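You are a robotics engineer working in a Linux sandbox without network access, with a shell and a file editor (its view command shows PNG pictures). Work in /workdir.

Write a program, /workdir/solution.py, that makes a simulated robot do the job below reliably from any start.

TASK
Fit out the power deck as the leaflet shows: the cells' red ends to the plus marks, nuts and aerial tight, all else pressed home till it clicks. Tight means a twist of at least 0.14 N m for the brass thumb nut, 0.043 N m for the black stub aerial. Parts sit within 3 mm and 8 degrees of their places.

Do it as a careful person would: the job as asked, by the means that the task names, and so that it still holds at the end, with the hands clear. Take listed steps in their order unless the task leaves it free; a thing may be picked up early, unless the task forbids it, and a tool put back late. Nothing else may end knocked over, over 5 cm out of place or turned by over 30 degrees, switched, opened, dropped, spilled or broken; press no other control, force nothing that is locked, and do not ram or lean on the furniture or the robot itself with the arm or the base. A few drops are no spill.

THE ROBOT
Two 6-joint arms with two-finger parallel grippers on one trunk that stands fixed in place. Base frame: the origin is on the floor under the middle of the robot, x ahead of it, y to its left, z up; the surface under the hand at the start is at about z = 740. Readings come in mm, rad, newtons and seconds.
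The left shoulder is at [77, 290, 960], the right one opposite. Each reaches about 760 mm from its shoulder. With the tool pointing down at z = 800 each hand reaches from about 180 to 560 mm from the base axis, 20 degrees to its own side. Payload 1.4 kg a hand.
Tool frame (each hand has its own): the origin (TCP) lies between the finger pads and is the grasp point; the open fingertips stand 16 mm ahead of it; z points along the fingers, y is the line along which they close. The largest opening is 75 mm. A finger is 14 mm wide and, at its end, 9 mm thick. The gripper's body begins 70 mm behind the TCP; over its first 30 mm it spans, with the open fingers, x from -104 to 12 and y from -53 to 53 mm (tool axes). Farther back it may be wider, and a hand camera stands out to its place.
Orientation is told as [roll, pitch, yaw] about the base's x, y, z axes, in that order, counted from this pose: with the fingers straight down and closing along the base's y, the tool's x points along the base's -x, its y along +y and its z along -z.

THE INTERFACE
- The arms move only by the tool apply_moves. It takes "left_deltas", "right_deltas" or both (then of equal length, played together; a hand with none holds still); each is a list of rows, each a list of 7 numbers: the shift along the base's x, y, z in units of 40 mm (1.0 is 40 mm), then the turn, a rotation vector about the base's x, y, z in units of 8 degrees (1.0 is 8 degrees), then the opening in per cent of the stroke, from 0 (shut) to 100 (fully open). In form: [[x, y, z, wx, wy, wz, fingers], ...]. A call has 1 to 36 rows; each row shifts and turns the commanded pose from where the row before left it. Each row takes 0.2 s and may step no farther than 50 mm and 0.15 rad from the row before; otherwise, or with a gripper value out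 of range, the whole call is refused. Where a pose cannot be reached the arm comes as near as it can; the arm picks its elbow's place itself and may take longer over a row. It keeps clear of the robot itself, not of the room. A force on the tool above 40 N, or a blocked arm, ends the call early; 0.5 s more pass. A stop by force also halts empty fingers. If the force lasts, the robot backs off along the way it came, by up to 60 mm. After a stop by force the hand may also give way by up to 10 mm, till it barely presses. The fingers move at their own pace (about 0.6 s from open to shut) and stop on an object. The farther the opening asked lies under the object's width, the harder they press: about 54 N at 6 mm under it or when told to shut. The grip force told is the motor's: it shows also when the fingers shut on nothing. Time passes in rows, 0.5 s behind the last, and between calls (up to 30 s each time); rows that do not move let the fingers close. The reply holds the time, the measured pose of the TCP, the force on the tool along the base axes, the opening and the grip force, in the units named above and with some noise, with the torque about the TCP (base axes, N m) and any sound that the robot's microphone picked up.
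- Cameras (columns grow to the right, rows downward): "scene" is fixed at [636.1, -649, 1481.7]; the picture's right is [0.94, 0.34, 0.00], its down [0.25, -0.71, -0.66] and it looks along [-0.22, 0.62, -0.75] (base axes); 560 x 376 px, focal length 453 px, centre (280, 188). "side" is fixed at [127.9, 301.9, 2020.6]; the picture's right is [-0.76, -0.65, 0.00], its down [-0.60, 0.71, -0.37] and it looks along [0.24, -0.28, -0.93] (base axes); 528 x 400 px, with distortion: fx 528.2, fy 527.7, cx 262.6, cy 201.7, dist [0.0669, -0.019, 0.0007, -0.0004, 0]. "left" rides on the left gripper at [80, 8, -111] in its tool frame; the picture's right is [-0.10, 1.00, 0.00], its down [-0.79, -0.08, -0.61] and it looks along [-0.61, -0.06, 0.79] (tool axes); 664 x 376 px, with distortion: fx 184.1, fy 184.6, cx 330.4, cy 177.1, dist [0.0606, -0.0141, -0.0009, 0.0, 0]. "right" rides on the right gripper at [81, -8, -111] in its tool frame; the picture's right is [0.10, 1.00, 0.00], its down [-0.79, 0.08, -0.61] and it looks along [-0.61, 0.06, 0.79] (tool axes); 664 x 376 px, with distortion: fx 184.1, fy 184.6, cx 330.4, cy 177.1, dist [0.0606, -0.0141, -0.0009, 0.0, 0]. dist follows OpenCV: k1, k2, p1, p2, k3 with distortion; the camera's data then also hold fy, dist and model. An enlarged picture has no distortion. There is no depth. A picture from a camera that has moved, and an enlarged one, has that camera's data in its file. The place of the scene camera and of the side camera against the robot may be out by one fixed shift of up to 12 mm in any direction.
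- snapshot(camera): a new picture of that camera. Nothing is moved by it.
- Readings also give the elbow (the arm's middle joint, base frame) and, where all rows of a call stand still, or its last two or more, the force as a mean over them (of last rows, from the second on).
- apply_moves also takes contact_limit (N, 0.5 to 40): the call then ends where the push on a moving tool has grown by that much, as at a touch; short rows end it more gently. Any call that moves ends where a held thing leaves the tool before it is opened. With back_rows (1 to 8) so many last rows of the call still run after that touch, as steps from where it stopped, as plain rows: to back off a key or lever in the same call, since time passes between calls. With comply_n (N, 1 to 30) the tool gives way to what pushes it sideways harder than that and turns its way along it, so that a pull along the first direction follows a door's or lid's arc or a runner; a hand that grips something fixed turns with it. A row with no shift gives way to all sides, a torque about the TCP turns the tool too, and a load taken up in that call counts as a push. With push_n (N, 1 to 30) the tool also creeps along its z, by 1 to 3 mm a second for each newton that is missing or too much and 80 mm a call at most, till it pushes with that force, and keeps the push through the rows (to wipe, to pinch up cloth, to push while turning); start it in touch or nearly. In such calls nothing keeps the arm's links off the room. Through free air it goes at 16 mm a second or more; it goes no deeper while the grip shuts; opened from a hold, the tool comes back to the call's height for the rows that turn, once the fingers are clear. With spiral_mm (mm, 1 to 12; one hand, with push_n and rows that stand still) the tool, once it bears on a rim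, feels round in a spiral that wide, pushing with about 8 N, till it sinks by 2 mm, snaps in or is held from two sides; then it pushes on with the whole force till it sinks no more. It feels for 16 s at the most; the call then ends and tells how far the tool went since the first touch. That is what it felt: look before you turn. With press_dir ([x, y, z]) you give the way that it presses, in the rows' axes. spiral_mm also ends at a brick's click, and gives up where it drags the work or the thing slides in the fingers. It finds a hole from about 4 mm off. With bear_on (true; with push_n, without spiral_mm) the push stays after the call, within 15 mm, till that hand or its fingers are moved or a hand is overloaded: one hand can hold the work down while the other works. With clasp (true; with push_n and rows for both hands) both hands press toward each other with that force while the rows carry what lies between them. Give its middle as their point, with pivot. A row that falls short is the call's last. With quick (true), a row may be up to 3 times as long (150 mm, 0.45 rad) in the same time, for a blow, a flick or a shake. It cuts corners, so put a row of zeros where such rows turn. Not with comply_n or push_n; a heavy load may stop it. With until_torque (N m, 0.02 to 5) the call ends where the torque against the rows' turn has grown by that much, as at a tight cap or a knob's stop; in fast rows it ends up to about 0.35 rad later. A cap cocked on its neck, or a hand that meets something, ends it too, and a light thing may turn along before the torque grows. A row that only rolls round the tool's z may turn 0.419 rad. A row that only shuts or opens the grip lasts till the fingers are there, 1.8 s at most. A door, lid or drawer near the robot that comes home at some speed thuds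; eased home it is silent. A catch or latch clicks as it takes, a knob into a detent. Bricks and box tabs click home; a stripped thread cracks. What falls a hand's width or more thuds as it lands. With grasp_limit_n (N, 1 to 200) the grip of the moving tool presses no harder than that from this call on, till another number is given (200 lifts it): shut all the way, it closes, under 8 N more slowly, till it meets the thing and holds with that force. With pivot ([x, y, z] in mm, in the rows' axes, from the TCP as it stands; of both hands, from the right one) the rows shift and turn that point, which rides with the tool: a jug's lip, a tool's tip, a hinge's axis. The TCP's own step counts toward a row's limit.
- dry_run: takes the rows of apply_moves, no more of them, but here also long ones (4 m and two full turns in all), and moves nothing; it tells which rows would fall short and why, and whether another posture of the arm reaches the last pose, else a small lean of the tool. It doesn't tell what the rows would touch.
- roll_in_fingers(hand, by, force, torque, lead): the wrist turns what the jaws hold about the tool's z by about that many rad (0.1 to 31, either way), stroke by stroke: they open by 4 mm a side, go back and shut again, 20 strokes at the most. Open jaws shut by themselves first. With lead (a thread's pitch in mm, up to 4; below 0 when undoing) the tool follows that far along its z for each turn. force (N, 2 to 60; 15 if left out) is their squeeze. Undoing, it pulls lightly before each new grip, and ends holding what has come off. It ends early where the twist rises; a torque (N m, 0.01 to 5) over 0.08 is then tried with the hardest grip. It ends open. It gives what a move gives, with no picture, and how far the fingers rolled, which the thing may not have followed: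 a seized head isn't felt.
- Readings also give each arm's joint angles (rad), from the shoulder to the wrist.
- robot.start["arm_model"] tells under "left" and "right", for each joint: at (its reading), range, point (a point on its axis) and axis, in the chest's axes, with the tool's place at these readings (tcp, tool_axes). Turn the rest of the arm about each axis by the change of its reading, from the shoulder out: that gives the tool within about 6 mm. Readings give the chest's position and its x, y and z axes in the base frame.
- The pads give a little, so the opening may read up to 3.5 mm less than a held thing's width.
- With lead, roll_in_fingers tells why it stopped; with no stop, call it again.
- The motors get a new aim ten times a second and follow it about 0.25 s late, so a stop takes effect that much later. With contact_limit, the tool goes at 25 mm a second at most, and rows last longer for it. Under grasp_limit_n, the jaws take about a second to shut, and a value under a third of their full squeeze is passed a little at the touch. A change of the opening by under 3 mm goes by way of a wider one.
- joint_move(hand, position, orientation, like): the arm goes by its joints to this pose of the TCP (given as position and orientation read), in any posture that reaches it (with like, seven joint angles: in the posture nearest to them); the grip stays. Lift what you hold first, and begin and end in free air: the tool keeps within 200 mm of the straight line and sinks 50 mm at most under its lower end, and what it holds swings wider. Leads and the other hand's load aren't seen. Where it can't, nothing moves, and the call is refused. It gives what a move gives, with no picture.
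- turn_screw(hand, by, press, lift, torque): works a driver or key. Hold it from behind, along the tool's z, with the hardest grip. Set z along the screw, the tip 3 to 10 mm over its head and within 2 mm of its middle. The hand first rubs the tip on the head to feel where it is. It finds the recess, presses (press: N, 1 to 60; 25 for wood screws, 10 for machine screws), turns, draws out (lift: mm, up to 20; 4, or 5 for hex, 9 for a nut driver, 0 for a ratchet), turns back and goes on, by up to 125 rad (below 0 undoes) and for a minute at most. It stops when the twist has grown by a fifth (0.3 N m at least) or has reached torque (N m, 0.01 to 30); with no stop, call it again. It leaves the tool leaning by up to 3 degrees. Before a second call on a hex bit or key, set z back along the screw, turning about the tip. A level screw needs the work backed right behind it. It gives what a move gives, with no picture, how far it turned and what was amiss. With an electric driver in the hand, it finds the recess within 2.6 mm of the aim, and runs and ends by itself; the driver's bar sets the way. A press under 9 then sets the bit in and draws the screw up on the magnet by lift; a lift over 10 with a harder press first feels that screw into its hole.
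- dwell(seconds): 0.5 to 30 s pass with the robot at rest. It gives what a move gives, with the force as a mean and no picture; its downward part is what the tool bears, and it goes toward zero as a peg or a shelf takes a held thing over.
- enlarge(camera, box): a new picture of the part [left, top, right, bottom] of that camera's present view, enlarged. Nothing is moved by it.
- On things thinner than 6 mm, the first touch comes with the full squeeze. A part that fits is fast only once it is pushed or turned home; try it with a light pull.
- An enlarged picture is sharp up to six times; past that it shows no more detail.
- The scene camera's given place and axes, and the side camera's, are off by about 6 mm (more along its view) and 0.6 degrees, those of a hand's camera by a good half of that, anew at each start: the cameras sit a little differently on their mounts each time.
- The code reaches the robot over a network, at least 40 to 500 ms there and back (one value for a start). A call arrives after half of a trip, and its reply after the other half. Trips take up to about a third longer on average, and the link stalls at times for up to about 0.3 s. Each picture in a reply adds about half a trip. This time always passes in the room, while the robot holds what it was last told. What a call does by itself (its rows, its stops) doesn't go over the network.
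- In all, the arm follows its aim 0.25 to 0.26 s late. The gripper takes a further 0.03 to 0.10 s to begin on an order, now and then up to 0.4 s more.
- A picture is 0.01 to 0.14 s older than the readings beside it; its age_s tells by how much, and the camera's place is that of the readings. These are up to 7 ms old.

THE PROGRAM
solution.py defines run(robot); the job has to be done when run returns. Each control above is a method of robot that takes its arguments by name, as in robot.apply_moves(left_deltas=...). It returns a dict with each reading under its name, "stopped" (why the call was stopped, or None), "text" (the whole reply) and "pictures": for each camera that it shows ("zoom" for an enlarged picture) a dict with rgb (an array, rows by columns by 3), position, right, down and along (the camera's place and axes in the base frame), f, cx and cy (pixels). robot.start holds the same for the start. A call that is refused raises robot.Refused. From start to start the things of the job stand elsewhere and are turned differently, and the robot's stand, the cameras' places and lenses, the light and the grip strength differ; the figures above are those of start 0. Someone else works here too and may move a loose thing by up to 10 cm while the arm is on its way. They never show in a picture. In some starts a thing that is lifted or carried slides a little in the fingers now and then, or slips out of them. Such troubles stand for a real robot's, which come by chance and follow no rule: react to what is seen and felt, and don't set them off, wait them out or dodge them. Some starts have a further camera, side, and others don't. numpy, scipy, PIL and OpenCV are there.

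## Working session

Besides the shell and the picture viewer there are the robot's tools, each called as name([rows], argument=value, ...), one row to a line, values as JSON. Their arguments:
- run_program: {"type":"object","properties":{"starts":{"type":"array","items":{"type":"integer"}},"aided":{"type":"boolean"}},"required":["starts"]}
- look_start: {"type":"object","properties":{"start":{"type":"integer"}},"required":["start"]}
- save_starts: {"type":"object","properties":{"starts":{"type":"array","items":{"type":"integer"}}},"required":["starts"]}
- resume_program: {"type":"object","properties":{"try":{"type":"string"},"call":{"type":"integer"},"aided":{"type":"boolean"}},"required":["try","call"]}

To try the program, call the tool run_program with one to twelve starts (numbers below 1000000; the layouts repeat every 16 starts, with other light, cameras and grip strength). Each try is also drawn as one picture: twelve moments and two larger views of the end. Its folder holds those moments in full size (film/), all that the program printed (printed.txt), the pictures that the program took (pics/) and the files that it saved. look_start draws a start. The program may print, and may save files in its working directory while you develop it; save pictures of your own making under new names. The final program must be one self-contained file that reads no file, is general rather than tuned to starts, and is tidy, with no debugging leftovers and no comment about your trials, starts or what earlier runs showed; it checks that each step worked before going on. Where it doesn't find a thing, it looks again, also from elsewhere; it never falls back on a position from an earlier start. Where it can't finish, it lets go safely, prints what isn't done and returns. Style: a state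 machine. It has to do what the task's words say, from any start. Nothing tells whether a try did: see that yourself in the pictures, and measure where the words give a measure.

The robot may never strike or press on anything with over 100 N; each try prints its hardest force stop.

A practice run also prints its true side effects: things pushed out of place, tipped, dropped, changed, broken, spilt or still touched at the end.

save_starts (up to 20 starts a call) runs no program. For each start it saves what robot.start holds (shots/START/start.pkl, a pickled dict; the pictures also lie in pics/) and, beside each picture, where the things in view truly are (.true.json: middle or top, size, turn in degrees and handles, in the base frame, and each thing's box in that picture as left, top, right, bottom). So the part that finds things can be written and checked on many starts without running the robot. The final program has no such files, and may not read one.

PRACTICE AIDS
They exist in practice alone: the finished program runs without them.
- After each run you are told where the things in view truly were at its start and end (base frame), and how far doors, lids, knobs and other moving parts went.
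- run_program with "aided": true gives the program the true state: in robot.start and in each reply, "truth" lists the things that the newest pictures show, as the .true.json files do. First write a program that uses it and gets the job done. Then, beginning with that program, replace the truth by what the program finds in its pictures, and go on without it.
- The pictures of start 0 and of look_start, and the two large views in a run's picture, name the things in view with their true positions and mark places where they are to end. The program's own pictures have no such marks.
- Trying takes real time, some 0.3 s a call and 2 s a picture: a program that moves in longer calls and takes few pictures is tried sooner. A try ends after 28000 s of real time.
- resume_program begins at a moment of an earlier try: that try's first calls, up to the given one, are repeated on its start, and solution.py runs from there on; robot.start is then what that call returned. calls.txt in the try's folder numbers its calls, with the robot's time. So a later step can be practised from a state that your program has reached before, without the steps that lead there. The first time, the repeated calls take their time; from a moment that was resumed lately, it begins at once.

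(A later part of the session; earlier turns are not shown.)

```bash
cd /workdir && cat src/f_arm.py src/i_move.py
```

```text
# ---------------------------------------------------------------------------
# The arms. The motors' readings are some degrees off, so each arm learns its
# own errors from its pictures of the deck; all other code uses true poses.
# ---------------------------------------------------------------------------

class ArmModel:
    """Where the tool and its camera truly are at given joint readings."""

    FOOT, OFFSET, SAG, PLAY, MOUNT = slice(0, 6), slice(6, 12), slice(12, 16), slice(16, 22), slice(22, 28)
    SPREAD = np.r_[25, 25, 12, 1 * DEG, 1 * DEG, 3 * DEG, [2 * DEG] * 6, [1.5 * DEG] * 4,
                   [0.08 * DEG] * 6, 3, 3, 6, [0.35 * DEG] * 3]

    def __init__(self, kinematics, told_mount):
        self.kinematics, self.told_mount = kinematics, told_mount
        self.covariance = np.diag(self.SPREAD ** 2)
        self.sightings, self.barred = [], []
        self.set_errors(np.zeros(len(self.SPREAD)))

    def set_errors(self, errors):
        """From the errors follow `foot`, how the whole arm is displaced, and `mount`, the camera's pose in the tool's frame."""
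        at = pose(self.kinematics.points[0])
        self.errors, self.foot = errors, at @ twist(errors[self.FOOT]) @ inv(at)
        self.mount = self.told_mount @ twist(errors[self.MOUNT])

    def loads(self, q):
        """About what torque the arm's own weight puts on joints 2 to 5."""
        tool, points, axes = self.kinematics.frames(q)
        weights = np.array([1, 1, 0.6, 1]) / 1000
        middles = np.array([(points[1] + points[2]) / 2, (points[2] + points[3]) / 2, points[4], apply(tool, [0, 0, -100])])
        levers = np.array([weights[j - 1:] @ (middles[j - 1:] - points[j]) for j in range(1, 5)])
        return axes[1:5, 1] * levers[:, 0] - axes[1:5, 0] * levers[:, 1]

    def bend(self, q, sense):
        return self.errors[self.OFFSET] + self.errors[self.PLAY] * sense + np.r_[0, self.errors[self.SAG] * self.loads(q), 0]

    def tool(self, q, sense):
        return self.foot @ self.kinematics.forward(q + self.bend(q, sense))

    def joints(self, tool, sense):
        """The readings at which the tool is truly at this pose; None if it is out of reach."""
        true = self.kinematics.inverse(inv(self.foot) @ tool)
        return None if true is None else true - self.bend(true - self.bend(true, sense), sense)

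    def margin(self, tool):
        """How far the nearest joint is from its end at this pose; negative if the arm cannot or could not get there."""
        told = inv(self.foot) @ tool
        true = self.kinematics.inverse(told)
        if true is None or any(norm(tool[:3, 3] - other[:3, 3]) < 20 and apart(tool, other) < 25 for other in self.barred):
            return -1.0
        readings = true - self.errors[self.OFFSET]
        room = self.room_to_body(told)
        if room < 0 or (room < 30 and self.room_to_body(self.kinematics.forward(readings)) < 0):
            return -1.0
        return self.kinematics.margin(readings)

    def room_to_body(self, tool):
        """How far the gripper keeps from the trunk, the arms' feet and the beam under them, which only the camera may pass over."""
        corners = gripper(20).corners
        x, y, z = apply(tool, corners).T
        x, y = x - self.kinematics.foot[0], np.abs(y) - abs(self.kinematics.foot[1])
        beam = np.maximum(x - 105, np.maximum(y - 120, z - np.where(corners[:, 0] > 50, 857, 885)))
        trunk = np.maximum(x - np.where(z > 960, 60, 10), y - 30)
        return min(beam.min(), trunk.min(), np.hypot(x, y).min() - 58)

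    def beam_hides(self, points, eye):
        """Which of some points on the bench the beam under the arms hides from an eye."""
        points, eye = apply(inv(self.foot), points), apply(inv(self.foot), eye)
        level_with_top = np.clip((eye[2] - 880) / (eye[2] - points[..., 2]), 0, 1)
        return eye[0] + (points[..., 0] - eye[0]) * level_with_top < self.kinematics.foot[0] + 86

    def predict(self, q, sense, where):
        """A thing's pose in the camera's frame and its derivative by the errors; q is None for the tool's own fingers."""
        slopes = np.zeros((6, len(self.SPREAD)))
        if q is None:
            seen = inv(self.mount) @ where
        else:
            tool, points, axes = self.kinematics.frames(q + self.bend(q, sense))
            camera = self.foot @ tool @ self.mount
            seen, points, axes = inv(camera) @ where, apply(self.foot, points), axes @ self.foot[:3, :3].T
            joints = np.vstack([np.cross(axes, where[:3, 3] - points).T, axes.T])
            slopes[:, self.FOOT] = motion_at(where[:3, 3] - points[0])
            slopes[:, self.OFFSET], slopes[:, self.PLAY] = joints, joints * sense
            slopes[:, self.SAG] = joints[:, 1:5] * self.loads(q)
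            slopes = np.kron(np.eye(2), camera[:3, :3].T) @ slopes
        slopes[:, self.MOUNT] = motion_at(seen[:3, 3])
        return seen, -slopes

    def learn(self, q, sense, where, seen, covariance):
        """Take in that a thing at `where` showed at `seen`, and solve for the errors again."""
        self.sightings.append((q, sense, where, seen, np.linalg.inv(covariance)))
        for width in (1e4, 100, 15) if len(self.sightings) < 12 else (15,):
            information, pull = np.diag(self.SPREAD ** -2), -self.errors / self.SPREAD ** 2
            for q, sense, where, seen, weight in self.sightings:
                expected, slopes = self.predict(q, sense, where)
                miss = difference(expected, seen)
                weighted = slopes.T @ weight / (1 + miss @ weight @ miss / width)
                information, pull = information + weighted @ slopes, pull + weighted @ miss
            self.covariance = np.linalg.inv(information)
            self.set_errors(self.errors + self.covariance @ pull)


class Trouble(Exception):
    """An arm did not get where it was sent."""


class Slip(Trouble):
    """A part has left the fingers."""


class Ear:
    """Keeps count of the clicks of parts going home and the pops of parts coming loose, and notes where the last pop was."""

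    def __init__(self):
        self.clicks = self.pops = self.last_click = 0
        self.popped_at = None

    def hear(self, sounds, place):
        for sound in sounds.split(', '):
            if sound in ('snap', 'click'):
                self.last_click = self.clicks = self.clicks + 1
            elif sound == 'pop':
                self.last_click, self.pops, self.popped_at = 0, self.pops + 1, place


class Hand:
    """One arm with its gripper and camera.

    `aim` is the commanded pose, `sense` the side of its play that each joint lies on, and `drift` what the last
    picture showed of an error that the model does not explain.
    """

    STROKE = 75.0
    STIFFNESS = 2.2        # newtons for each mm that the commanded pose lies beyond a touch
    WRIST_STIFFNESS = 10   # N m for each rad
    GIVE = 0.16            # mm for each newton that the arm bends unseen by its motors

    def __init__(self, robot, side, ear):
        self.robot, self.side, self.ear = robot, side, ear
        self.kinematics = Kinematics(robot.start, side)
        self.lens = robot.start['pictures'][side]
        self.q, self.sense, self.drift = np.array(robot.start[side + '_joint angles'])[JOINTS], np.zeros(6), np.zeros(3)
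        self.opening, self.balance, self.held = self.STROKE, np.ones(3), None
        self.note(robot.start)
        self.aim = self.reading
        self.model = ArmModel(self.kinematics, inv(self.reading) @ Picture(self.lens).told)

    def note(self, reply, corners=()):
        """Take in a reply; `corners` are joint readings that the arm has passed on its way."""
        self.time, self.gap, self.squeeze = reply['t'], reply[self.side + '_finger_gap'], reply[self.side + '_grip_force']
        self.force = np.array(reply.get(self.side + '_mean force', reply[self.side + '_contact_force']))
        self.torque = np.array(reply[self.side + '_wrist_torque'])
        self.reading = tool_pose(reply[self.side + '_position'], reply[self.side + '_orientation'])
        now = self.kinematics.inverse(self.reading)
        for q in (*corners, np.array(reply[self.side + '_joint angles'])[JOINTS] if now is None else now):
            self.q, self.sense = q, np.clip(self.sense + (q - self.q) / (0.1 * DEG), -1, 1)

    @property
    def bent(self):
        """The shift by which the arm gives way as it presses down."""
        return -DOWN * self.GIVE * max(0.0, self.force[2] - 1.5)

    @property
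    def tool(self):
        return shifted(self.model.tool(self.q, self.sense), self.drift + self.bent)

    @property
    def camera(self):
        return self.tool @ self.model.mount

    @property
    def lag(self):
        """The shift and turn by which the commanded pose lies beyond the readings."""
        return (difference(self.reading, self.aim).reshape(2, 3) @ self.model.foot[:3, :3].T).ravel()

    @property
    def commanded(self):
        """Where the tool would be if nothing held it back."""
        return moved(shifted(self.tool, -self.bent), self.lag)

    @property
    def twist(self):
        """The torque with which the last joint turns clockwise, reckoned from how far it stays behind."""
        return self.WRIST_STIFFNESS * self.kinematics.axes[5, 2] * (self.q[5] - self.kinematics.inverse(self.aim)[5])

    @property
    def deck_sightings(self):
        return sum(q is not None for q, *_ in self.model.sightings)

    @property
    def home(self):
        """A pose out of the way of the work and of the other arm."""
        side = np.sign(self.kinematics.foot[1])
        return self.model.foot @ pose(self.kinematics.foot + [175, side * 130, 1000], rot_z(side * 0.5) @ TOOL_DOWN)

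    def play(self, steps, corners=(), **options):
        """Send steps of the commanded pose, in mm and rad along the axes of the readings."""
        percent = float(np.clip(100 * self.opening / self.STROKE, 0, 100))
        for first in range(0, len(steps), 36):
            batch = steps[first:first + 36]
            rows = [[*(step[:3] / 40).tolist(), *(step[3:] / (8 * DEG)).tolist(), percent] for step in batch]
            reply = self.robot.apply_moves(**{self.side + '_deltas': rows}, **options)
            self.note(reply, [q for row, q in corners if first <= row < first + 36])
            self.ear.hear(reply.get('heard', ''), self.tool[:3, 3])
            self.aim = functools.reduce(moved, batch, self.aim)
            why = reply['stopped'] or next((key for key in reply if 'out of reach' in key), '')
            if why or 'heard' in reply: log('   said', why[:90], reply.get('heard', ''))  # dev
            if why:
                self.aim = self.reading
            if self.held and self.gap < self.held.width - 5:
                self.held = None
                raise Slip('a part slipped out of the fingers')
            if why and (self.held or 'left the tool' not in why):
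                raise Trouble(why)
            if why:
                break

    def joints(self, tool):
        q = self.model.joints(shifted(tool, -self.drift), self.sense)
        if q is None:
            raise Trouble('a pose is out of reach')
        return q

    def follow(self, joints, corners=(), **options):
        """Play a path given as joint readings, from where the arm is."""
        poses, steps = [self.aim] + [self.kinematics.forward(q) for q in joints], []
        for step in (difference(a, b) for a, b in zip(poses, poses[1:])):
            parts = math.ceil(max(norm(step[:3]) / 49, norm(step[3:]) / 0.148, 0.1))
            steps += [step / parts] * parts
        self.play(steps, corners, **options)

    def line(self, target, pace=10.0, **options):
        """Move straight to a pose, by about `pace` mm a row, easing in and out."""
        start = self.commanded
        way, bend = difference(start, target), np.abs(self.joints(target) - self.joints(start))[:4].max()
        rows = math.ceil(1.2 * max(norm(way[:3]), 100 * norm(way[3:]), 220 * bend, 0.1) / pace)
        self.follow([self.joints(moved(start, way * share)) for share in eased(rows)], **options)

    def path(self, targets):
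        """Joint readings, row by row, that lead through these poses and ease in and out at each; and the corners."""
        path, corners = [self.q], []
        for target in targets:
            start, end = path[-1], self.joints(target)
            rows = math.ceil(1.5 * max(self.kinematics.length(start, end), np.abs(end - start)[:3].max() / 0.16)) + 1
            corners.append((len(path) - 1, start))
            path += [start + (end - start) * share for share in eased(rows)]
        return path[1:], corners

    def swing(self, *targets):
        """Move through free air, by the joints."""
        self.drift = np.zeros(3)
        self.follow(*self.path(targets))
        if not self.near(targets[-1]):
            self.play([np.zeros(6)] * 4)
        if not self.near(targets[-1]):
            self.aim = self.reading
            raise Trouble('the arm fell short')
        self.aim = moved(self.aim, 0.2 * difference(self.aim, self.reading))

    def near(self, target):
        miss = difference(self.tool, target)
        return norm(miss[:3]) < 15 and norm(miss[3:]) < 5 * DEG

    def shift(self, by, **options):
        """Shift the commanded pose, whatever the arm has done so far."""
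        self.line(shifted(self.commanded, by), **options)

    def settle(self, target, within=0.5):
        """Move straight to a pose, and make up for what the joints' friction leaves undone."""
        self.line(target)
        for _ in range(2):
            miss = difference(self.tool, target)[:3]
            if norm(miss[:2]) < within and abs(miss[2]) < 2:
                break
            self.shift(0.5 * miss)

    def advance(self, target, way=DOWN, step=3.0):
        """Go along a line to a pose in short steps, or till the tool meets something. Tells whether it met something."""
        free = np.clip(self.force[2], 1, 3)
        for _ in range(40):
            before = self.tool
            miss = difference(before, target)[:3]
            ahead = miss @ way
            if ahead < 0.6:
                break
            stride = min(step, ahead)
            self.shift(way * stride + 0.4 * (miss - ahead * way))
            held_back = self.lag[:3] @ way > 2.6 and difference(before, self.tool)[:3] @ way < 0.5 * stride + 0.1
            if held_back or self.force[2] > free + 2.8:
                return True
        return False

    def bear(self, force):
        """Lean straight down, on what the tool touches, with about so many newtons."""
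        for _ in range(3):
            if abs(force - self.force[2]) > 1.3:
                self.shift(DOWN * np.clip((force - self.force[2]) / self.STIFFNESS, -10, 3))

    def press(self, most):
        """Push down ever harder, up to so many newtons or till something clicks."""
        clicks = self.ear.clicks
        for _ in range(20):
            if self.ear.clicks > clicks or self.force[2] > most:
                break
            self.shift(DOWN * 2.2)
            log('    push', self.tool[2, 3] - DECK_Z, self.force, self.lag[:3], self.gap)  # dev

    def grip(self, opening, squeeze=200):
        self.opening = opening
        self.play([np.zeros(6)], grasp_limit_n=squeeze)

    def look(self, point, width):
        """An enlarged picture from this hand's camera, centred on a point and about so many mm wide there."""
        lens = self.lens
        matrix = np.array([[lens['f'], 0, lens['cx']], [0, lens.get('fy', lens['f']), lens['cy']], [0, 0, 1]])
        seen = apply(inv(self.camera), [point])
        middle = cv2.projectPoints(seen, np.zeros(3), np.zeros(3), matrix, np.array(lens.get('dist', [0.0] * 5)))[0].ravel()
        size = np.array(lens['rgb'].shape[1::-1])
        half = size / np.clip(size[0] / lens['f'] * norm(seen) / width, 1.2, 6) / 2
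        middle = np.clip(middle, half, size - half)
        reply = self.robot.enlarge(camera=self.side, box=[*(middle - half).tolist(), *(middle + half).tolist()])
        return Picture(reply['pictures']['zoom'], self.balance)

    def blockers(self):
        """What of the hand itself is in its camera's way."""
        return [(hand_in_view(round(self.gap)), inv(self.model.mount), 1.0)]

    def bulk(self):
        """The shape of the hand with what it holds, in the tool's frame."""
        shape = gripper(round(max(self.gap, self.opening)))
        return Shape(shape.solids + [self.held.kind.bounds.placed(self.held.pose)], 50) if self.held else shape

    def sight(self, picture, shape, where, blockers=(), on_tool=False):
        """Match a shape whose true pose is known, and learn the arm's errors from it. Tells whether it matched."""
        q, common = (None, ([0.15, 0.3, 1.0], 0.5)) if on_tool else (self.q, (0.25, 0.08))
        where = where if on_tool else shifted(where, -self.bent)
        guess, slopes = self.model.predict(q, self.sense, where)
        covariance = slopes @ self.model.covariance @ slopes.T + np.linalg.inv(spread(guess, 0.7, 0.2))
        fit = locate(picture, shape, guess, covariance, blockers, good=0.7)
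        log('sight', self, fit, guess)  # dev
        if fit.score < (0.55 if apart(guess, fit.pose) < 4 else 0.68) or fit.count < (60 if on_tool else 150):
            return False
        drift = np.diag([0.0 if on_tool else 0.6 ** 2] * 3 + [0] * 3)
        doubt = fit.doubt(*common) + drift
        self.model.learn(q, self.sense, where, fit.pose, doubt)
        miss = difference(self.model.predict(q, self.sense, where)[0], fit.pose)
        self.drift = -self.camera[:3, :3] @ (drift @ np.linalg.solve(doubt, miss))[:3]
        return True


# ---------------------------------------------------------------------------
# Getting about: safe ways for a hand, and good places to look from
# ---------------------------------------------------------------------------

def lifted(hand, tool, rise, pull):
    """A pose raised and drawn in toward the arm's foot."""
    outward = np.r_[(tool[:3, 3] - hand.model.foot[:3, :3] @ hand.kinematics.foot)[:2], 0]
    return shifted(tool, [0, 0, rise] - unit(outward) * np.clip(norm(outward) - 330, 0, pull))


def room_at(hand, obstacles, shape, tool):
    """How far a hand keeps from everything, the table included."""
    return min(*obstacles.clearance(shape, tool), apply(tool, shape.corners)[:, 2].min() - TABLE_Z)


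def closeness(hand, obstacles, shape, way, limit):
    """How much nearer than it should a hand comes to things along a way, summed till that passes a limit."""
    ends, tools = (hand.tool, way[-1]), [hand.model.tool(q, hand.sense) for q in [hand.q, *hand.path(way)[0]]]
    rooms, total = [room_at(hand, obstacles, shape, tool) for tool in ends], 0.0
    for before, after in zip(tools, tools[1:]):
        length = apart(before, after) / 12
        for share in np.arange(math.ceil(length), 0, -1) / max(1, math.ceil(length)):
            tool = moved(before, difference(before, after) * share)
            wanted = min(15, *(room + 0.3 * apart(tool, end) - 1 for room, end in zip(rooms, ends)))
            room = room_at(hand, obstacles, shape, tool)
            total += (max(0, wanted - room) + 20 * max(0, min(wanted, 3) - room)) * length / math.ceil(length)
        total += 40 * (min(apart(after, end) for end in ends) > 30 and hand.model.margin(after) < 0)
        if total > limit:
            break
    return total


def route(hand, obstacles, target):
    """The poses by way of which a hand best gets to a target: it may rise, draw in, back off or pass its home pose."""
    start, shape, best = hand.tool, hand.bulk(), (math.inf, [target])
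    for rise, pull, back, by_home in ((0, 0, 0, 0), (20, 0, 0, 0), (45, 0, 0, 0), (90, 0, 0, 0), (0, 0, 70, 0), (60, 60, 0, 0),
                                      (130, 130, 0, 0), (60, 0, 0, 1), (110, 110, 0, 1)):
        ends = [lifted(hand, tool @ pose([0, 0, -back]), np.clip(TABLE_Z + 90 + rise - tool[2, 3], 0, rise), pull)
                for tool in (start, target)]
        way = [tool for tool, near in zip(ends, (start, target)) if norm(tool - near) > 5 and hand.model.margin(tool) > 0]
        way[len(way) // 2:len(way) // 2] = [hand.home] * by_home
        best = min(best, (closeness(hand, obstacles, shape, way + [target], best[0]), way + [target]), key=lambda option: option[0])
        if best[0] < 1:
            break
    log('route', hand.side, rise, pull, back, by_home, round(best[0]))  # dev
    return best[1]


def viewpoint(hand, obstacles, point, slant=0.0):
    """The tool's pose for a good look down at a point, from one side if slanted, and how coarse that look is."""
    foot, mount, options = hand.kinematics.foot, hand.model.mount, []
    backs = -60, 0, 60, 120, 200, 250, 300, 400
    for back, side, height, dip in itertools.product(backs, (0, -130, 130), (290, 370, 460), (12, 0, 24)):
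        outward = unit(np.r_[(point - foot)[:2], 0])
        eye = point - outward * back + np.cross([0, 0, side], outward) + [0, 0, height]
        facing = rot_z(math.atan2(*(eye - foot)[1::-1]))
        ahead, _, below = (point - eye) @ facing
        turn = facing @ rot_y(-np.clip(math.atan2(ahead, -below) - dip * DEG, -25 * DEG, 50 * DEG)) @ rot_z(slant) @ TOOL_DOWN
        x, _, z = (point - eye) @ turn
        off_middle = abs(math.atan2(-x, z) / DEG - 13)
        if off_middle < 10 and not hand.model.beam_hides(point - outward * 20, eye):
            coarseness = norm(point - eye) ** 2 / height - 1.2 * slant * side + 2 * off_middle
            coarseness += 700 * abs(slant) * max(0, 0.6 - math.hypot(back, side) / height)
            options.append((coarseness, pose(eye - turn @ mount[:3, 3], turn)))
    for coarseness, tool in sorted(options, key=lambda option: option[0]):
        if hand.model.margin(tool) > 0.08 and room_at(hand, obstacles, gripper(12), tool) > 15:
            return coarseness, tool
    return math.inf, None


def calibration_poses(hand, bench):
    """Safe and varied poses of the tool from which its camera has the deck in view."""
    chance, obstacles, poses = np.random.default_rng(0), bench.obstacles(), []
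    corners = apply(bench.deck, [(x, y, 0) for x in (-90, 90) for y in (-40, 40)])
    body = hand.blockers()[0][0]
    for _ in range(6000):
        azimuth, radius, height, tilt, lean, roll = chance.uniform([-1.6, 200, 830, -0.2, -0.45, -1.8], [1.6, 560, 990, 0.8, 0.45, 1.8])
        tool = pose(hand.kinematics.foot, rot_z(azimuth)) @ pose([radius, 0, height], rot_y(-tilt) @ rot_x(lean) @ rot_z(roll) @ TOOL_DOWN)
        camera = tool @ hand.model.mount
        seen = apply(inv(camera), corners)
        eye = apply(inv(bench.deck), camera[:3, 3])
        if ((np.abs(seen[:, :2]) < seen[:, 2:] * [1.2, 0.8]).all() and norm(eye[:2]) < 1.2 * eye[2] and norm(eye) < 520
                and not body.hides(apply(inv(tool), corners), hand.model.mount[:3, 3], 4).any()
                and hand.model.margin(tool) > 0.15 and room_at(hand, obstacles, gripper(12), shifted(tool, [0, 0, -15])) > 15):
            poses.append(tool)
            if len(poses) == 120:
                break
    return poses


def information_gain(hand, deck, tool):
    """How much a sighting of the deck from this pose would tell of the arm's errors."""
    seen, slopes = hand.model.predict(hand.joints(tool), np.zeros(6), deck)
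    far = norm(seen[:3, 3]) / 300
    weight = spread(seen, [0.5 * far, 0.5 * far, 0.8 * far], [0.35 * far, 0.25 * far, 0.15 * far])
    return np.linalg.slogdet(np.eye(6) + weight @ slopes @ hand.model.covariance @ slopes.T)[1]
```

```bash
cd /workdir && cat src/e_kit.py
```

```text
# ---------------------------------------------------------------------------
# The kit. Each part's frame has its origin under its middle and lies parallel
# to the deck's once the part is seated. The deck's origin is on its plate,
# with x toward the arming socket and y toward the board's side.
# ---------------------------------------------------------------------------

DECK_Z = TABLE_Z + 9


def deck_solids():
    faint = dict(rounding=0.4, trust=0.45)
    solids = [box(0, 0, 220, 100, -5, 0, CREAM, 0.4), box(0, 0, 256, 110, -9, -5, SLATE, **faint)]
    for s in (1, -1):
        solids += [box(0, s * 52.8, 24, 5.2, -5, 3.2, SLATE, **faint), box(s * 112.8, 0, 5.2, 16, -5, 3.2, SLATE, **faint),
                   spot(s * 122, 0, 7, -4.3, STEEL, 0.3), patch(-23, s * 17, 9, 9, 0.05, RED),
                   box(-88, s * 39.7, 15.4, 15.4, 0, 23.3, CREAM, **faint), box(-66, s * 17, 56, 10, 0, 4.3, CREAM, **faint),
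                   cylinder(-88, s * 39.7, 3.8, 21.3, 29.1, BRASS, 1.2, sides=12, crease=0)]
        for t in (1, -1):
            solids += [box(t * 103.8, s * 52.8, 14.5, 5.2, -5, 3.2, SLATE, **faint),
                       box(t * 112.8, s * 45.8, 5.2, 19.2, -5, 3.2, SLATE, **faint),
                       box(-66 + t * 35.05, s * 17, 3.3, 18, 0, 19.8, CREAM, **faint)]
            solids += [box(-66 + t * 24, s * 17 + u * 10.9, 5.8, 2.9, 0, 16, CREAM, **faint) for u in (1, -1)]
    solids += [cylinder(x, y, 8, 0, 8, CREAM, sides=16, **faint) for x, y in ((-6, 41), (46, 41), (98, 41), (46, 0))]
    for x in (-6, 98):
        solids += [cylinder(x, 0, 10, 0, 8, CREAM, sides=16, **faint), cylinder(x, 0, 4.8, 8, 16.5, STEEL, sides=12, **faint)]
    solids += [cylinder(x, -33, 3.8, -1, 5.7, BRASS, 1.0, sides=12, crease=0) for x in (20, 40)]
    return solids + socket(74, -33, 19.35, 12.35, 0, 7, YELLOW, 2.3, 1.0)


def board_solids():
    solids = [box(0, 0, 119.9, 57.9, 0, 1.7, GREEN), cylinder(52, 18, 7.7, 1.7, 10.5, SLATE, 0.4, sides=16)]
    solids += [spot(x, -19, 6, 1.7, SLATE) for x in (-52, 52)]
    for x, y, width, depth in ((-44, 14, 15.7, 21.7), (-14, 14, 15.7, 21.7), (26, 14, 27.3, 17.3), (22, -17, 17.3, 15.3)):
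        solids += socket(x, y, width, depth, 1.7, 8.75, BLACK, 2.3, 1.15)
    for x, colour in ((-26, RED), (-4, BLUE)):
        solids += socket(x, -16, 7.8, 20.8, 1.7, 8.7, colour, 2.8, 1.5)
    return solids


def nut_solids():
    return [cylinder(0, 0, 22.2, 9.3, 17.7, BRASS, 0.4, sides=32), cylinder(0, 0, 10.8, 0, 9.8, BRASS, 0.4),
            spot(0, 0, 5.8, 17.7, BLACK, 0.7)]


def cell_solids():
    lying = pose([0, 0, 9], rot_y(90 * DEG))
    return [s.placed(lying) for s in (cylinder(0, 0, 18, -32.4, 30.6, TEAL, 0.4, sides=32),
                                      cylinder(0, 0, 18.1, 19.4, 30.5, RED, sides=32, crease=1),
                                      cylinder(0, 0, 6, 29.6, 32.4, STEEL, sides=12, trust=0.3))]


def clamp_solids():
    return [box(0, 0, 16, 94, 0, 10.6, ORANGE, 0.7), *[spot(0, y, 5, -0.02, ORANGE, 1.5) for y in (-39.7, 39.7)]]


def charger_solids():
    return [box(0, 0, 22, 12, 0, 7.4, BLACK), box(0, 0, 31.8, 21.9, 7.4, 8.8, GREEN),
            box(9.45, 0, 14.7, 13.9, 8.8, 16.1, STEEL, 0.6), box(-8, 0, 10, 10, 8.8, 15.5, SLATE, 1.5)]


def driver_solids():
    return [box(0, 0, 10, 16, 0, 7.4, BLACK), box(0, 0, 16, 21.9, 7.4, 8.8, PURPLE),
            box(0, 0, 13.9, 13.9, 8.8, 9.6, STEEL, trust=0.4),
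            *[box(i * 3.2, 0, 1.1, 13.9, 9.3, 19.9, STEEL, trust=0.6) for i in range(-2, 3)]]


def relay_solids():
    return [box(0, 0, 12, 10, 0, 7.5, BLACK), box(0, 0, 17.8, 15.8, 7.2, 25, BLACK, 0.9)]


def fuse_solids(colour):
    return [box(0, 0, 5.4, 18.9, 7.5, 19.9, colour, 0.6), *[box(0, y, 0.8, 5, 0, 7.8, STEEL) for y in (-4.75, 4.75)]]


def receiver_solids():
    return [box(0, 0, 35.65, 21.8, 0, 14.95, GREY, 1.6), cylinder(8.9, 0, 5.75, 14, 19.9, BRASS, 0.7, sides=16),
            patch(-7.9, 0, 15.85, 13.85, 15, WHITE), *[spot(x, 0, 5, -0.02, GREY) for x in (-10, 10)]]


def link_solids():
    around, rings = np.arange(8) * math.pi / 4, []
    for a, z in [(0, 20.2), *[(a, 27.1) for a in np.linspace(0, math.pi, 7)], (math.pi, 20.2)]:
        radius = 4.6 + 1.8 * np.cos(around)
        rings.append(np.c_[radius * math.cos(a), 1.8 * np.sin(around), z + radius * math.sin(a)])
    return [box(0, 0, 14.15, 7.1, 0, 7.6, YELLOW), box(0, 0, 19.1, 12, 7.3, 21, YELLOW, 1.0),
            *[Solid(a, b, RED, smooth=True, trust=0.4, crease=0) for a, b in zip(rings, rings[1:])]]


def aerial_solids():
    return [cylinder(0, 0, 14.4, 0, 8.5, BRASS, 0.3, crease=0.6), cylinder(0, 0, 13.8, 8.5, 22.8, BLACK, crease=0),
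            cylinder(0, 0, 13.8, 22.8, 31.3, BLACK, top=5.3, crease=0),
            cylinder(0, 0, 5.6, 30.3, 62.6, BLACK, 0.6, top=4.65, sides=12, crease=0)]


def stand_solids():
    return [box(0, 0, 124, 63.5, 0, 8, GREY), *[patch(x, 0, 2, 15, 8, BLACK) for x in (20, 48)],
            *[box(x, y, 6, 3, 8, 12, GREY, trust=0.4) for x in (-50, -6) for y in (-27.8, -8.1, 8.1, 27.8)]]


def rest_solids():
    return [box(x, 0, 8, 64, 0, 10, WOOD) for x in (-36, 36)] + [box(0, 0, 64, 12, 0, 10, WOOD)]


def finger_solids(gap, sections, rounding=0.0):
    """Both fingers in the tool's frame, from sections (z, front x, back x, inner y, outer y)."""
    solids = []
    for s in (1, -1):
        rings = [[(x, s * (gap / 2 + y), z) for x, y in ((back, inner), (front, inner), (front, outer), (back, outer))]
                 for z, front, back, inner, outer in sections]
        solids += [Solid(a, b, SLATE, rounding, crease=0) for a, b in zip(rings, rings[1:])]
    return solids


def fingertips(gap):
    """The ends of the fingers, exactly as they show."""
    shape = Shape(finger_solids(gap, [(15.1, 6.1, -4.45, 0.8, 2.27), (-4, 6.15, -22.3, 1.0, 5.63)], 0.85), 0.35)
    shape.trust *= shape.points[:, 2] > -2.5
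    return shape


@functools.lru_cache(None)
def hand_in_view(gap):
    """What of the gripper is in its own camera's way."""
    sections = (16, 7, -5.3, 0, 3.1), (-13, 7.2, -31, 0.2, 8), (-48, 8.3, -61.2, 2, 21), (-64, 9, -102, 2, 23)
    return Shape(finger_solids(gap, sections) + [box(-46, 0, 116, 110, -105, -64, SLATE), box(-44, 0, 70, 80, -210, -100, SLATE)], 50)


@functools.lru_cache(None)
def gripper(gap):
    """The room taken by the fingers, the gripper's body, the wrist and the camera on its rod."""
    steps = (16, 4.5, 7, -7, 9), (4.5, -13, 7.5, -31, 9.5), (-13, -30, 8.5, -46, 15), (-30, -48, 10, -62, 22), (-48, -62, 12, -104, 26)
    fingers = [box((front + back) / 2, s * (gap + thick) / 2, front - back, thick, start, end, SLATE)
               for end, start, front, back, thick in steps for s in (1, -1)]
    camera = box(0, 0, 28, 46, -28, 1, SLATE).placed(pose([80, 0, -111], rot_y(-37.5 * DEG)))
    return Shape(fingers + [box(-46, 0, 122, 114, -105, -62, SLATE), box(-44, 0, 76, 86, -210, -100, SLATE),
                            box(35, 0, 100, 34, -150, -124, SLATE), camera], 50)


class Kind:
    """A kind of thing: its shape, how it lies about, where the fingers can pinch it and how it goes in.

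    `fold` is how often a turn about z brings it back to itself (0: always). A pinch is the axis along which the
    fingers close, and the middle and size of the box that they close on. Above `floor` a seated part is free to grip.
    It meets its guides `entry` mm above its seat and is surely in them below `caught`. It is pressed home at `button`.
    """

    def __init__(self, name, solids, fold, pinches=(), floor=0.0, entry=7.0, caught=None, button=None, thread=None,
                 lying=None, raised=0.0):
        self.name, self.shape, self.fold, self.thread = name, Shape(solids, 0.8), fold, thread
        self.floor, self.entry, self.caught = floor, entry, caught or entry - 2.7
        self.pinches = [(axis, np.array(middle, float), np.array(size, float)) for axis, middle, size in pinches]
        low, high = self.shape.corners.min(0), self.shape.corners.max(0)
        self.middle, self.radius, self.top = (low + high) / 2, norm(high - low) / 2, high[2]
        self.button = button or (0, 0, self.top)
        self.bounds = box(*self.middle[:2], *(high - low)[:2], low[2], high[2], GREY)
        self.symmetries = [pose(turn=rot_z(k * 2 * math.pi / (fold or 24))) for k in range(fold or 24)]
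        self.usual = self.posture(np.eye(3) if lying is None else lying, raised)
        self.at_rest = self.posture(np.eye(3)) if raised else self.usual

    @property
    def clicks(self):
        return self is not BOARD and not self.thread

    def lowest(self, where):
        return min(apply(where, solid.rings)[..., 2].min() - solid.rounding for solid in self.shape.solids)

    def posture(self, turn, raised=0.0):
        rest = pose(-turn @ self.middle, turn)
        rest[2, 3] += raised - self.lowest(rest)
        fold = self.fold if abs(turn[2, 2]) > 0.99 else 1
        count = math.ceil(max(24, 1.25 * self.radius) / fold) if fold else 1
        return Posture(self.shape, rest, np.arange(count) * 2 * math.pi / count / (fold or 1))

    def turns_left(self, posture):
        """How many quarter turns lie between a posture and the proper one."""
        nearest = max(self.at_rest.rest[2, :3] @ symmetry[:3, :3] @ posture.rest[2, :3] for symmetry in self.symmetries)
        return math.acos(np.clip(nearest, -1, 1)) / (math.pi / 2)

    def centre_of_mass(self):
        points = [solid.rings.reshape(-1, 3) for solid in self.shape.solids]
        return np.average([p.mean(0) for p in points], axis=0, weights=[spatial.ConvexHull(p).volume for p in points])

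    def postures(self):
        """The ways in which the part can come to rest on the table, the proper one first."""
        faces = spatial.ConvexHull(self.shape.corners - self.centre_of_mass).equations
        faces = faces[np.argsort(-faces[:, 3])]
        stable = ((faces[:, :3] * -faces[:, 3:]) @ faces[:, :3].T + faces[:, 3] < 1e-3).all(1) & (faces[:, 3] > 2.2 * faces[0, 3])
        found = [self.at_rest]
        for up in -faces[stable & (self is not CELL), :3]:
            up = up if self.fold else np.array([norm(up[:2]), 0, up[2]])
            if all(other.rest[2, :3] @ turn[:3, :3] @ up < math.cos(12 * DEG) for other in found for turn in self.symmetries):
                found.append(self.posture(rot_y(-math.acos(np.clip(up[2], -1, 1))) @ rot_z(-math.atan2(up[1], up[0]))))
        return found


class Thread:
    """How a part is screwed down: the width that the fingers close on, the height of their tips above its seat, their
    squeeze in newtons as the threads meet and for the last turn, and the twist in N m that is asked for."""

    def __init__(self, width, height, starting_grip, final_grip, tight):
        self.width, self.height, self.starting_grip, self.final_grip, self.tight = width, height, starting_grip, final_grip, tight


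class Seat:
    """Where a part belongs: on the deck itself, or on the part in another seat. `beside` is a free spot as high."""

    def __init__(self, kind, place, on=None, beside=(0, 0, 0)):
        self.kind, self.pose, self.on, self.beside = kind, pose(place), on, beside


X, Y = 0, 1
DECK = Kind('deck', deck_solids(), 1)
STAND = Kind('stand', stand_solids(), 1)
STAND_BASE = Shape(stand_solids()[:1])
REST = Kind('board rest', rest_solids(), 2)
BOARD = Kind('board', board_solids(), 1, [(Y, (22, -1, 5.2), (17, 47.3, 7)), (X, (-29, 14, 5.2), (45.7, 21, 7))], 1.7, 8.5, 2.5,
             button=(-4, -16, 8.7), raised=10)
NUT = Kind('thumb nut', nut_solids(), 0, [(Y, (0, 0, 13.5), (5, 22.2, 8.4))], 10.3, 6.8, 6.1,
           thread=Thread(22.2, 11.8, 12, 200, 0.14))
CELL = Kind('cell', cell_solids(), 1, [(Y, (0, 0, 9), (16, 18, 9))], 2, 15.5)
CLAMP = Kind('clamp', clamp_solids(), 2, [(X, (0, 0, 5.3), (16, 16, 10))], 0.5, 5.8)
CHARGER = Kind('charger', charger_solids(), 1, [(Y, (7, 0, 12.4), (10, 13.9, 7)), (X, (1.9, 0, 12.2), (29.8, 9, 6.4))], 8.8)
DRIVER = Kind('driver', driver_solids(), 2, [(axis, (0, 0, 14.6), (13.9, 13.9, 10.5)) for axis in (X, Y)], 10.5)
RELAY = Kind('relay', relay_solids(), 2, [(axis, (0, 0, 16), (17.8, 15.8, 17)) for axis in (X, Y)], 8)
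FUSES = RED_FUSE, BLUE_FUSE = [
    Kind(name, fuse_solids(colour), 2, [(Y, (0, 0, 13.7), (5.4, 18.9, 12.4))], 4, lying=rot_y(90 * DEG))
    for name, colour in (('red fuse', RED), ('blue fuse', BLUE))]
RECEIVER = Kind('receiver', receiver_solids(), 1, [(Y, (0, 0, 8.5), (16, 21.8, 11)), (X, (0, 0, 8.5), (35.7, 16, 11))], 3, 5.7,
                button=(-11, 0, 15))
LINK = Kind('arming link', link_solids(), 2, [(axis, (0, 0, 14), (19.1, 12, 12)) for axis in (Y, X)], 7.5)
AERIAL = Kind('aerial', aerial_solids(), 0, [(Y, (0, 0, 17), (4, 13.8, 11))], 10.5, 5, 3.8,
              thread=Thread(13.8, 14.5, 8, 38, 0.043))
BRICKS = CLAMP, RECEIVER    # much alike from every side

# The leaflet, step by step
BOARD_SEAT, RECEIVER_SEAT = Seat(BOARD, (46, 19, 8)), Seat(RECEIVER, (30, -33, 0))
LEAFLET = [[BOARD_SEAT],
           [Seat(NUT, (-6, 0, 9.7), beside=(12.5, 0, 0)), Seat(NUT, (98, 0, 9.7), beside=(-12.5, 0, 0))],
           [Seat(CELL, (-66, 17, 4.3)), Seat(CELL, (-66, -17, 4.3))],
           [Seat(CLAMP, (-88, 0, 23.3))],
           [Seat(CHARGER, (26, 14, 1.7), BOARD_SEAT), *[Seat(DRIVER, (x, 14, 1.7), BOARD_SEAT) for x in (-44, -14)]],
           [Seat(BLUE_FUSE, (-4, -16, 1.7), BOARD_SEAT), Seat(RED_FUSE, (-26, -16, 1.7), BOARD_SEAT),
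            Seat(RELAY, (22, -17, 1.7), BOARD_SEAT)],
           [RECEIVER_SEAT],
           [Seat(LINK, (74, -33, 0)), Seat(AERIAL, (9, 0, 15.1), RECEIVER_SEAT, beside=(-17, 0, 0))]]
SEATS = [seat for step in LEAFLET for seat in step]
KINDS = list(dict.fromkeys(seat.kind for seat in SEATS))

# Upright faces of the jig that a fuse's blades can be pushed against: x points out of each
WALLS = [pose(place, rot_z(facing * DEG)) for z in (-3, -1.2) for s in (1, -1) for place, facing in (
    *[((x, s * 55.4, z), s * 90) for x in (-106, 0, 106)], *[((s * 115.4, y, z), 90 - s * 90) for y in (-45.8, 45.8)])]
```

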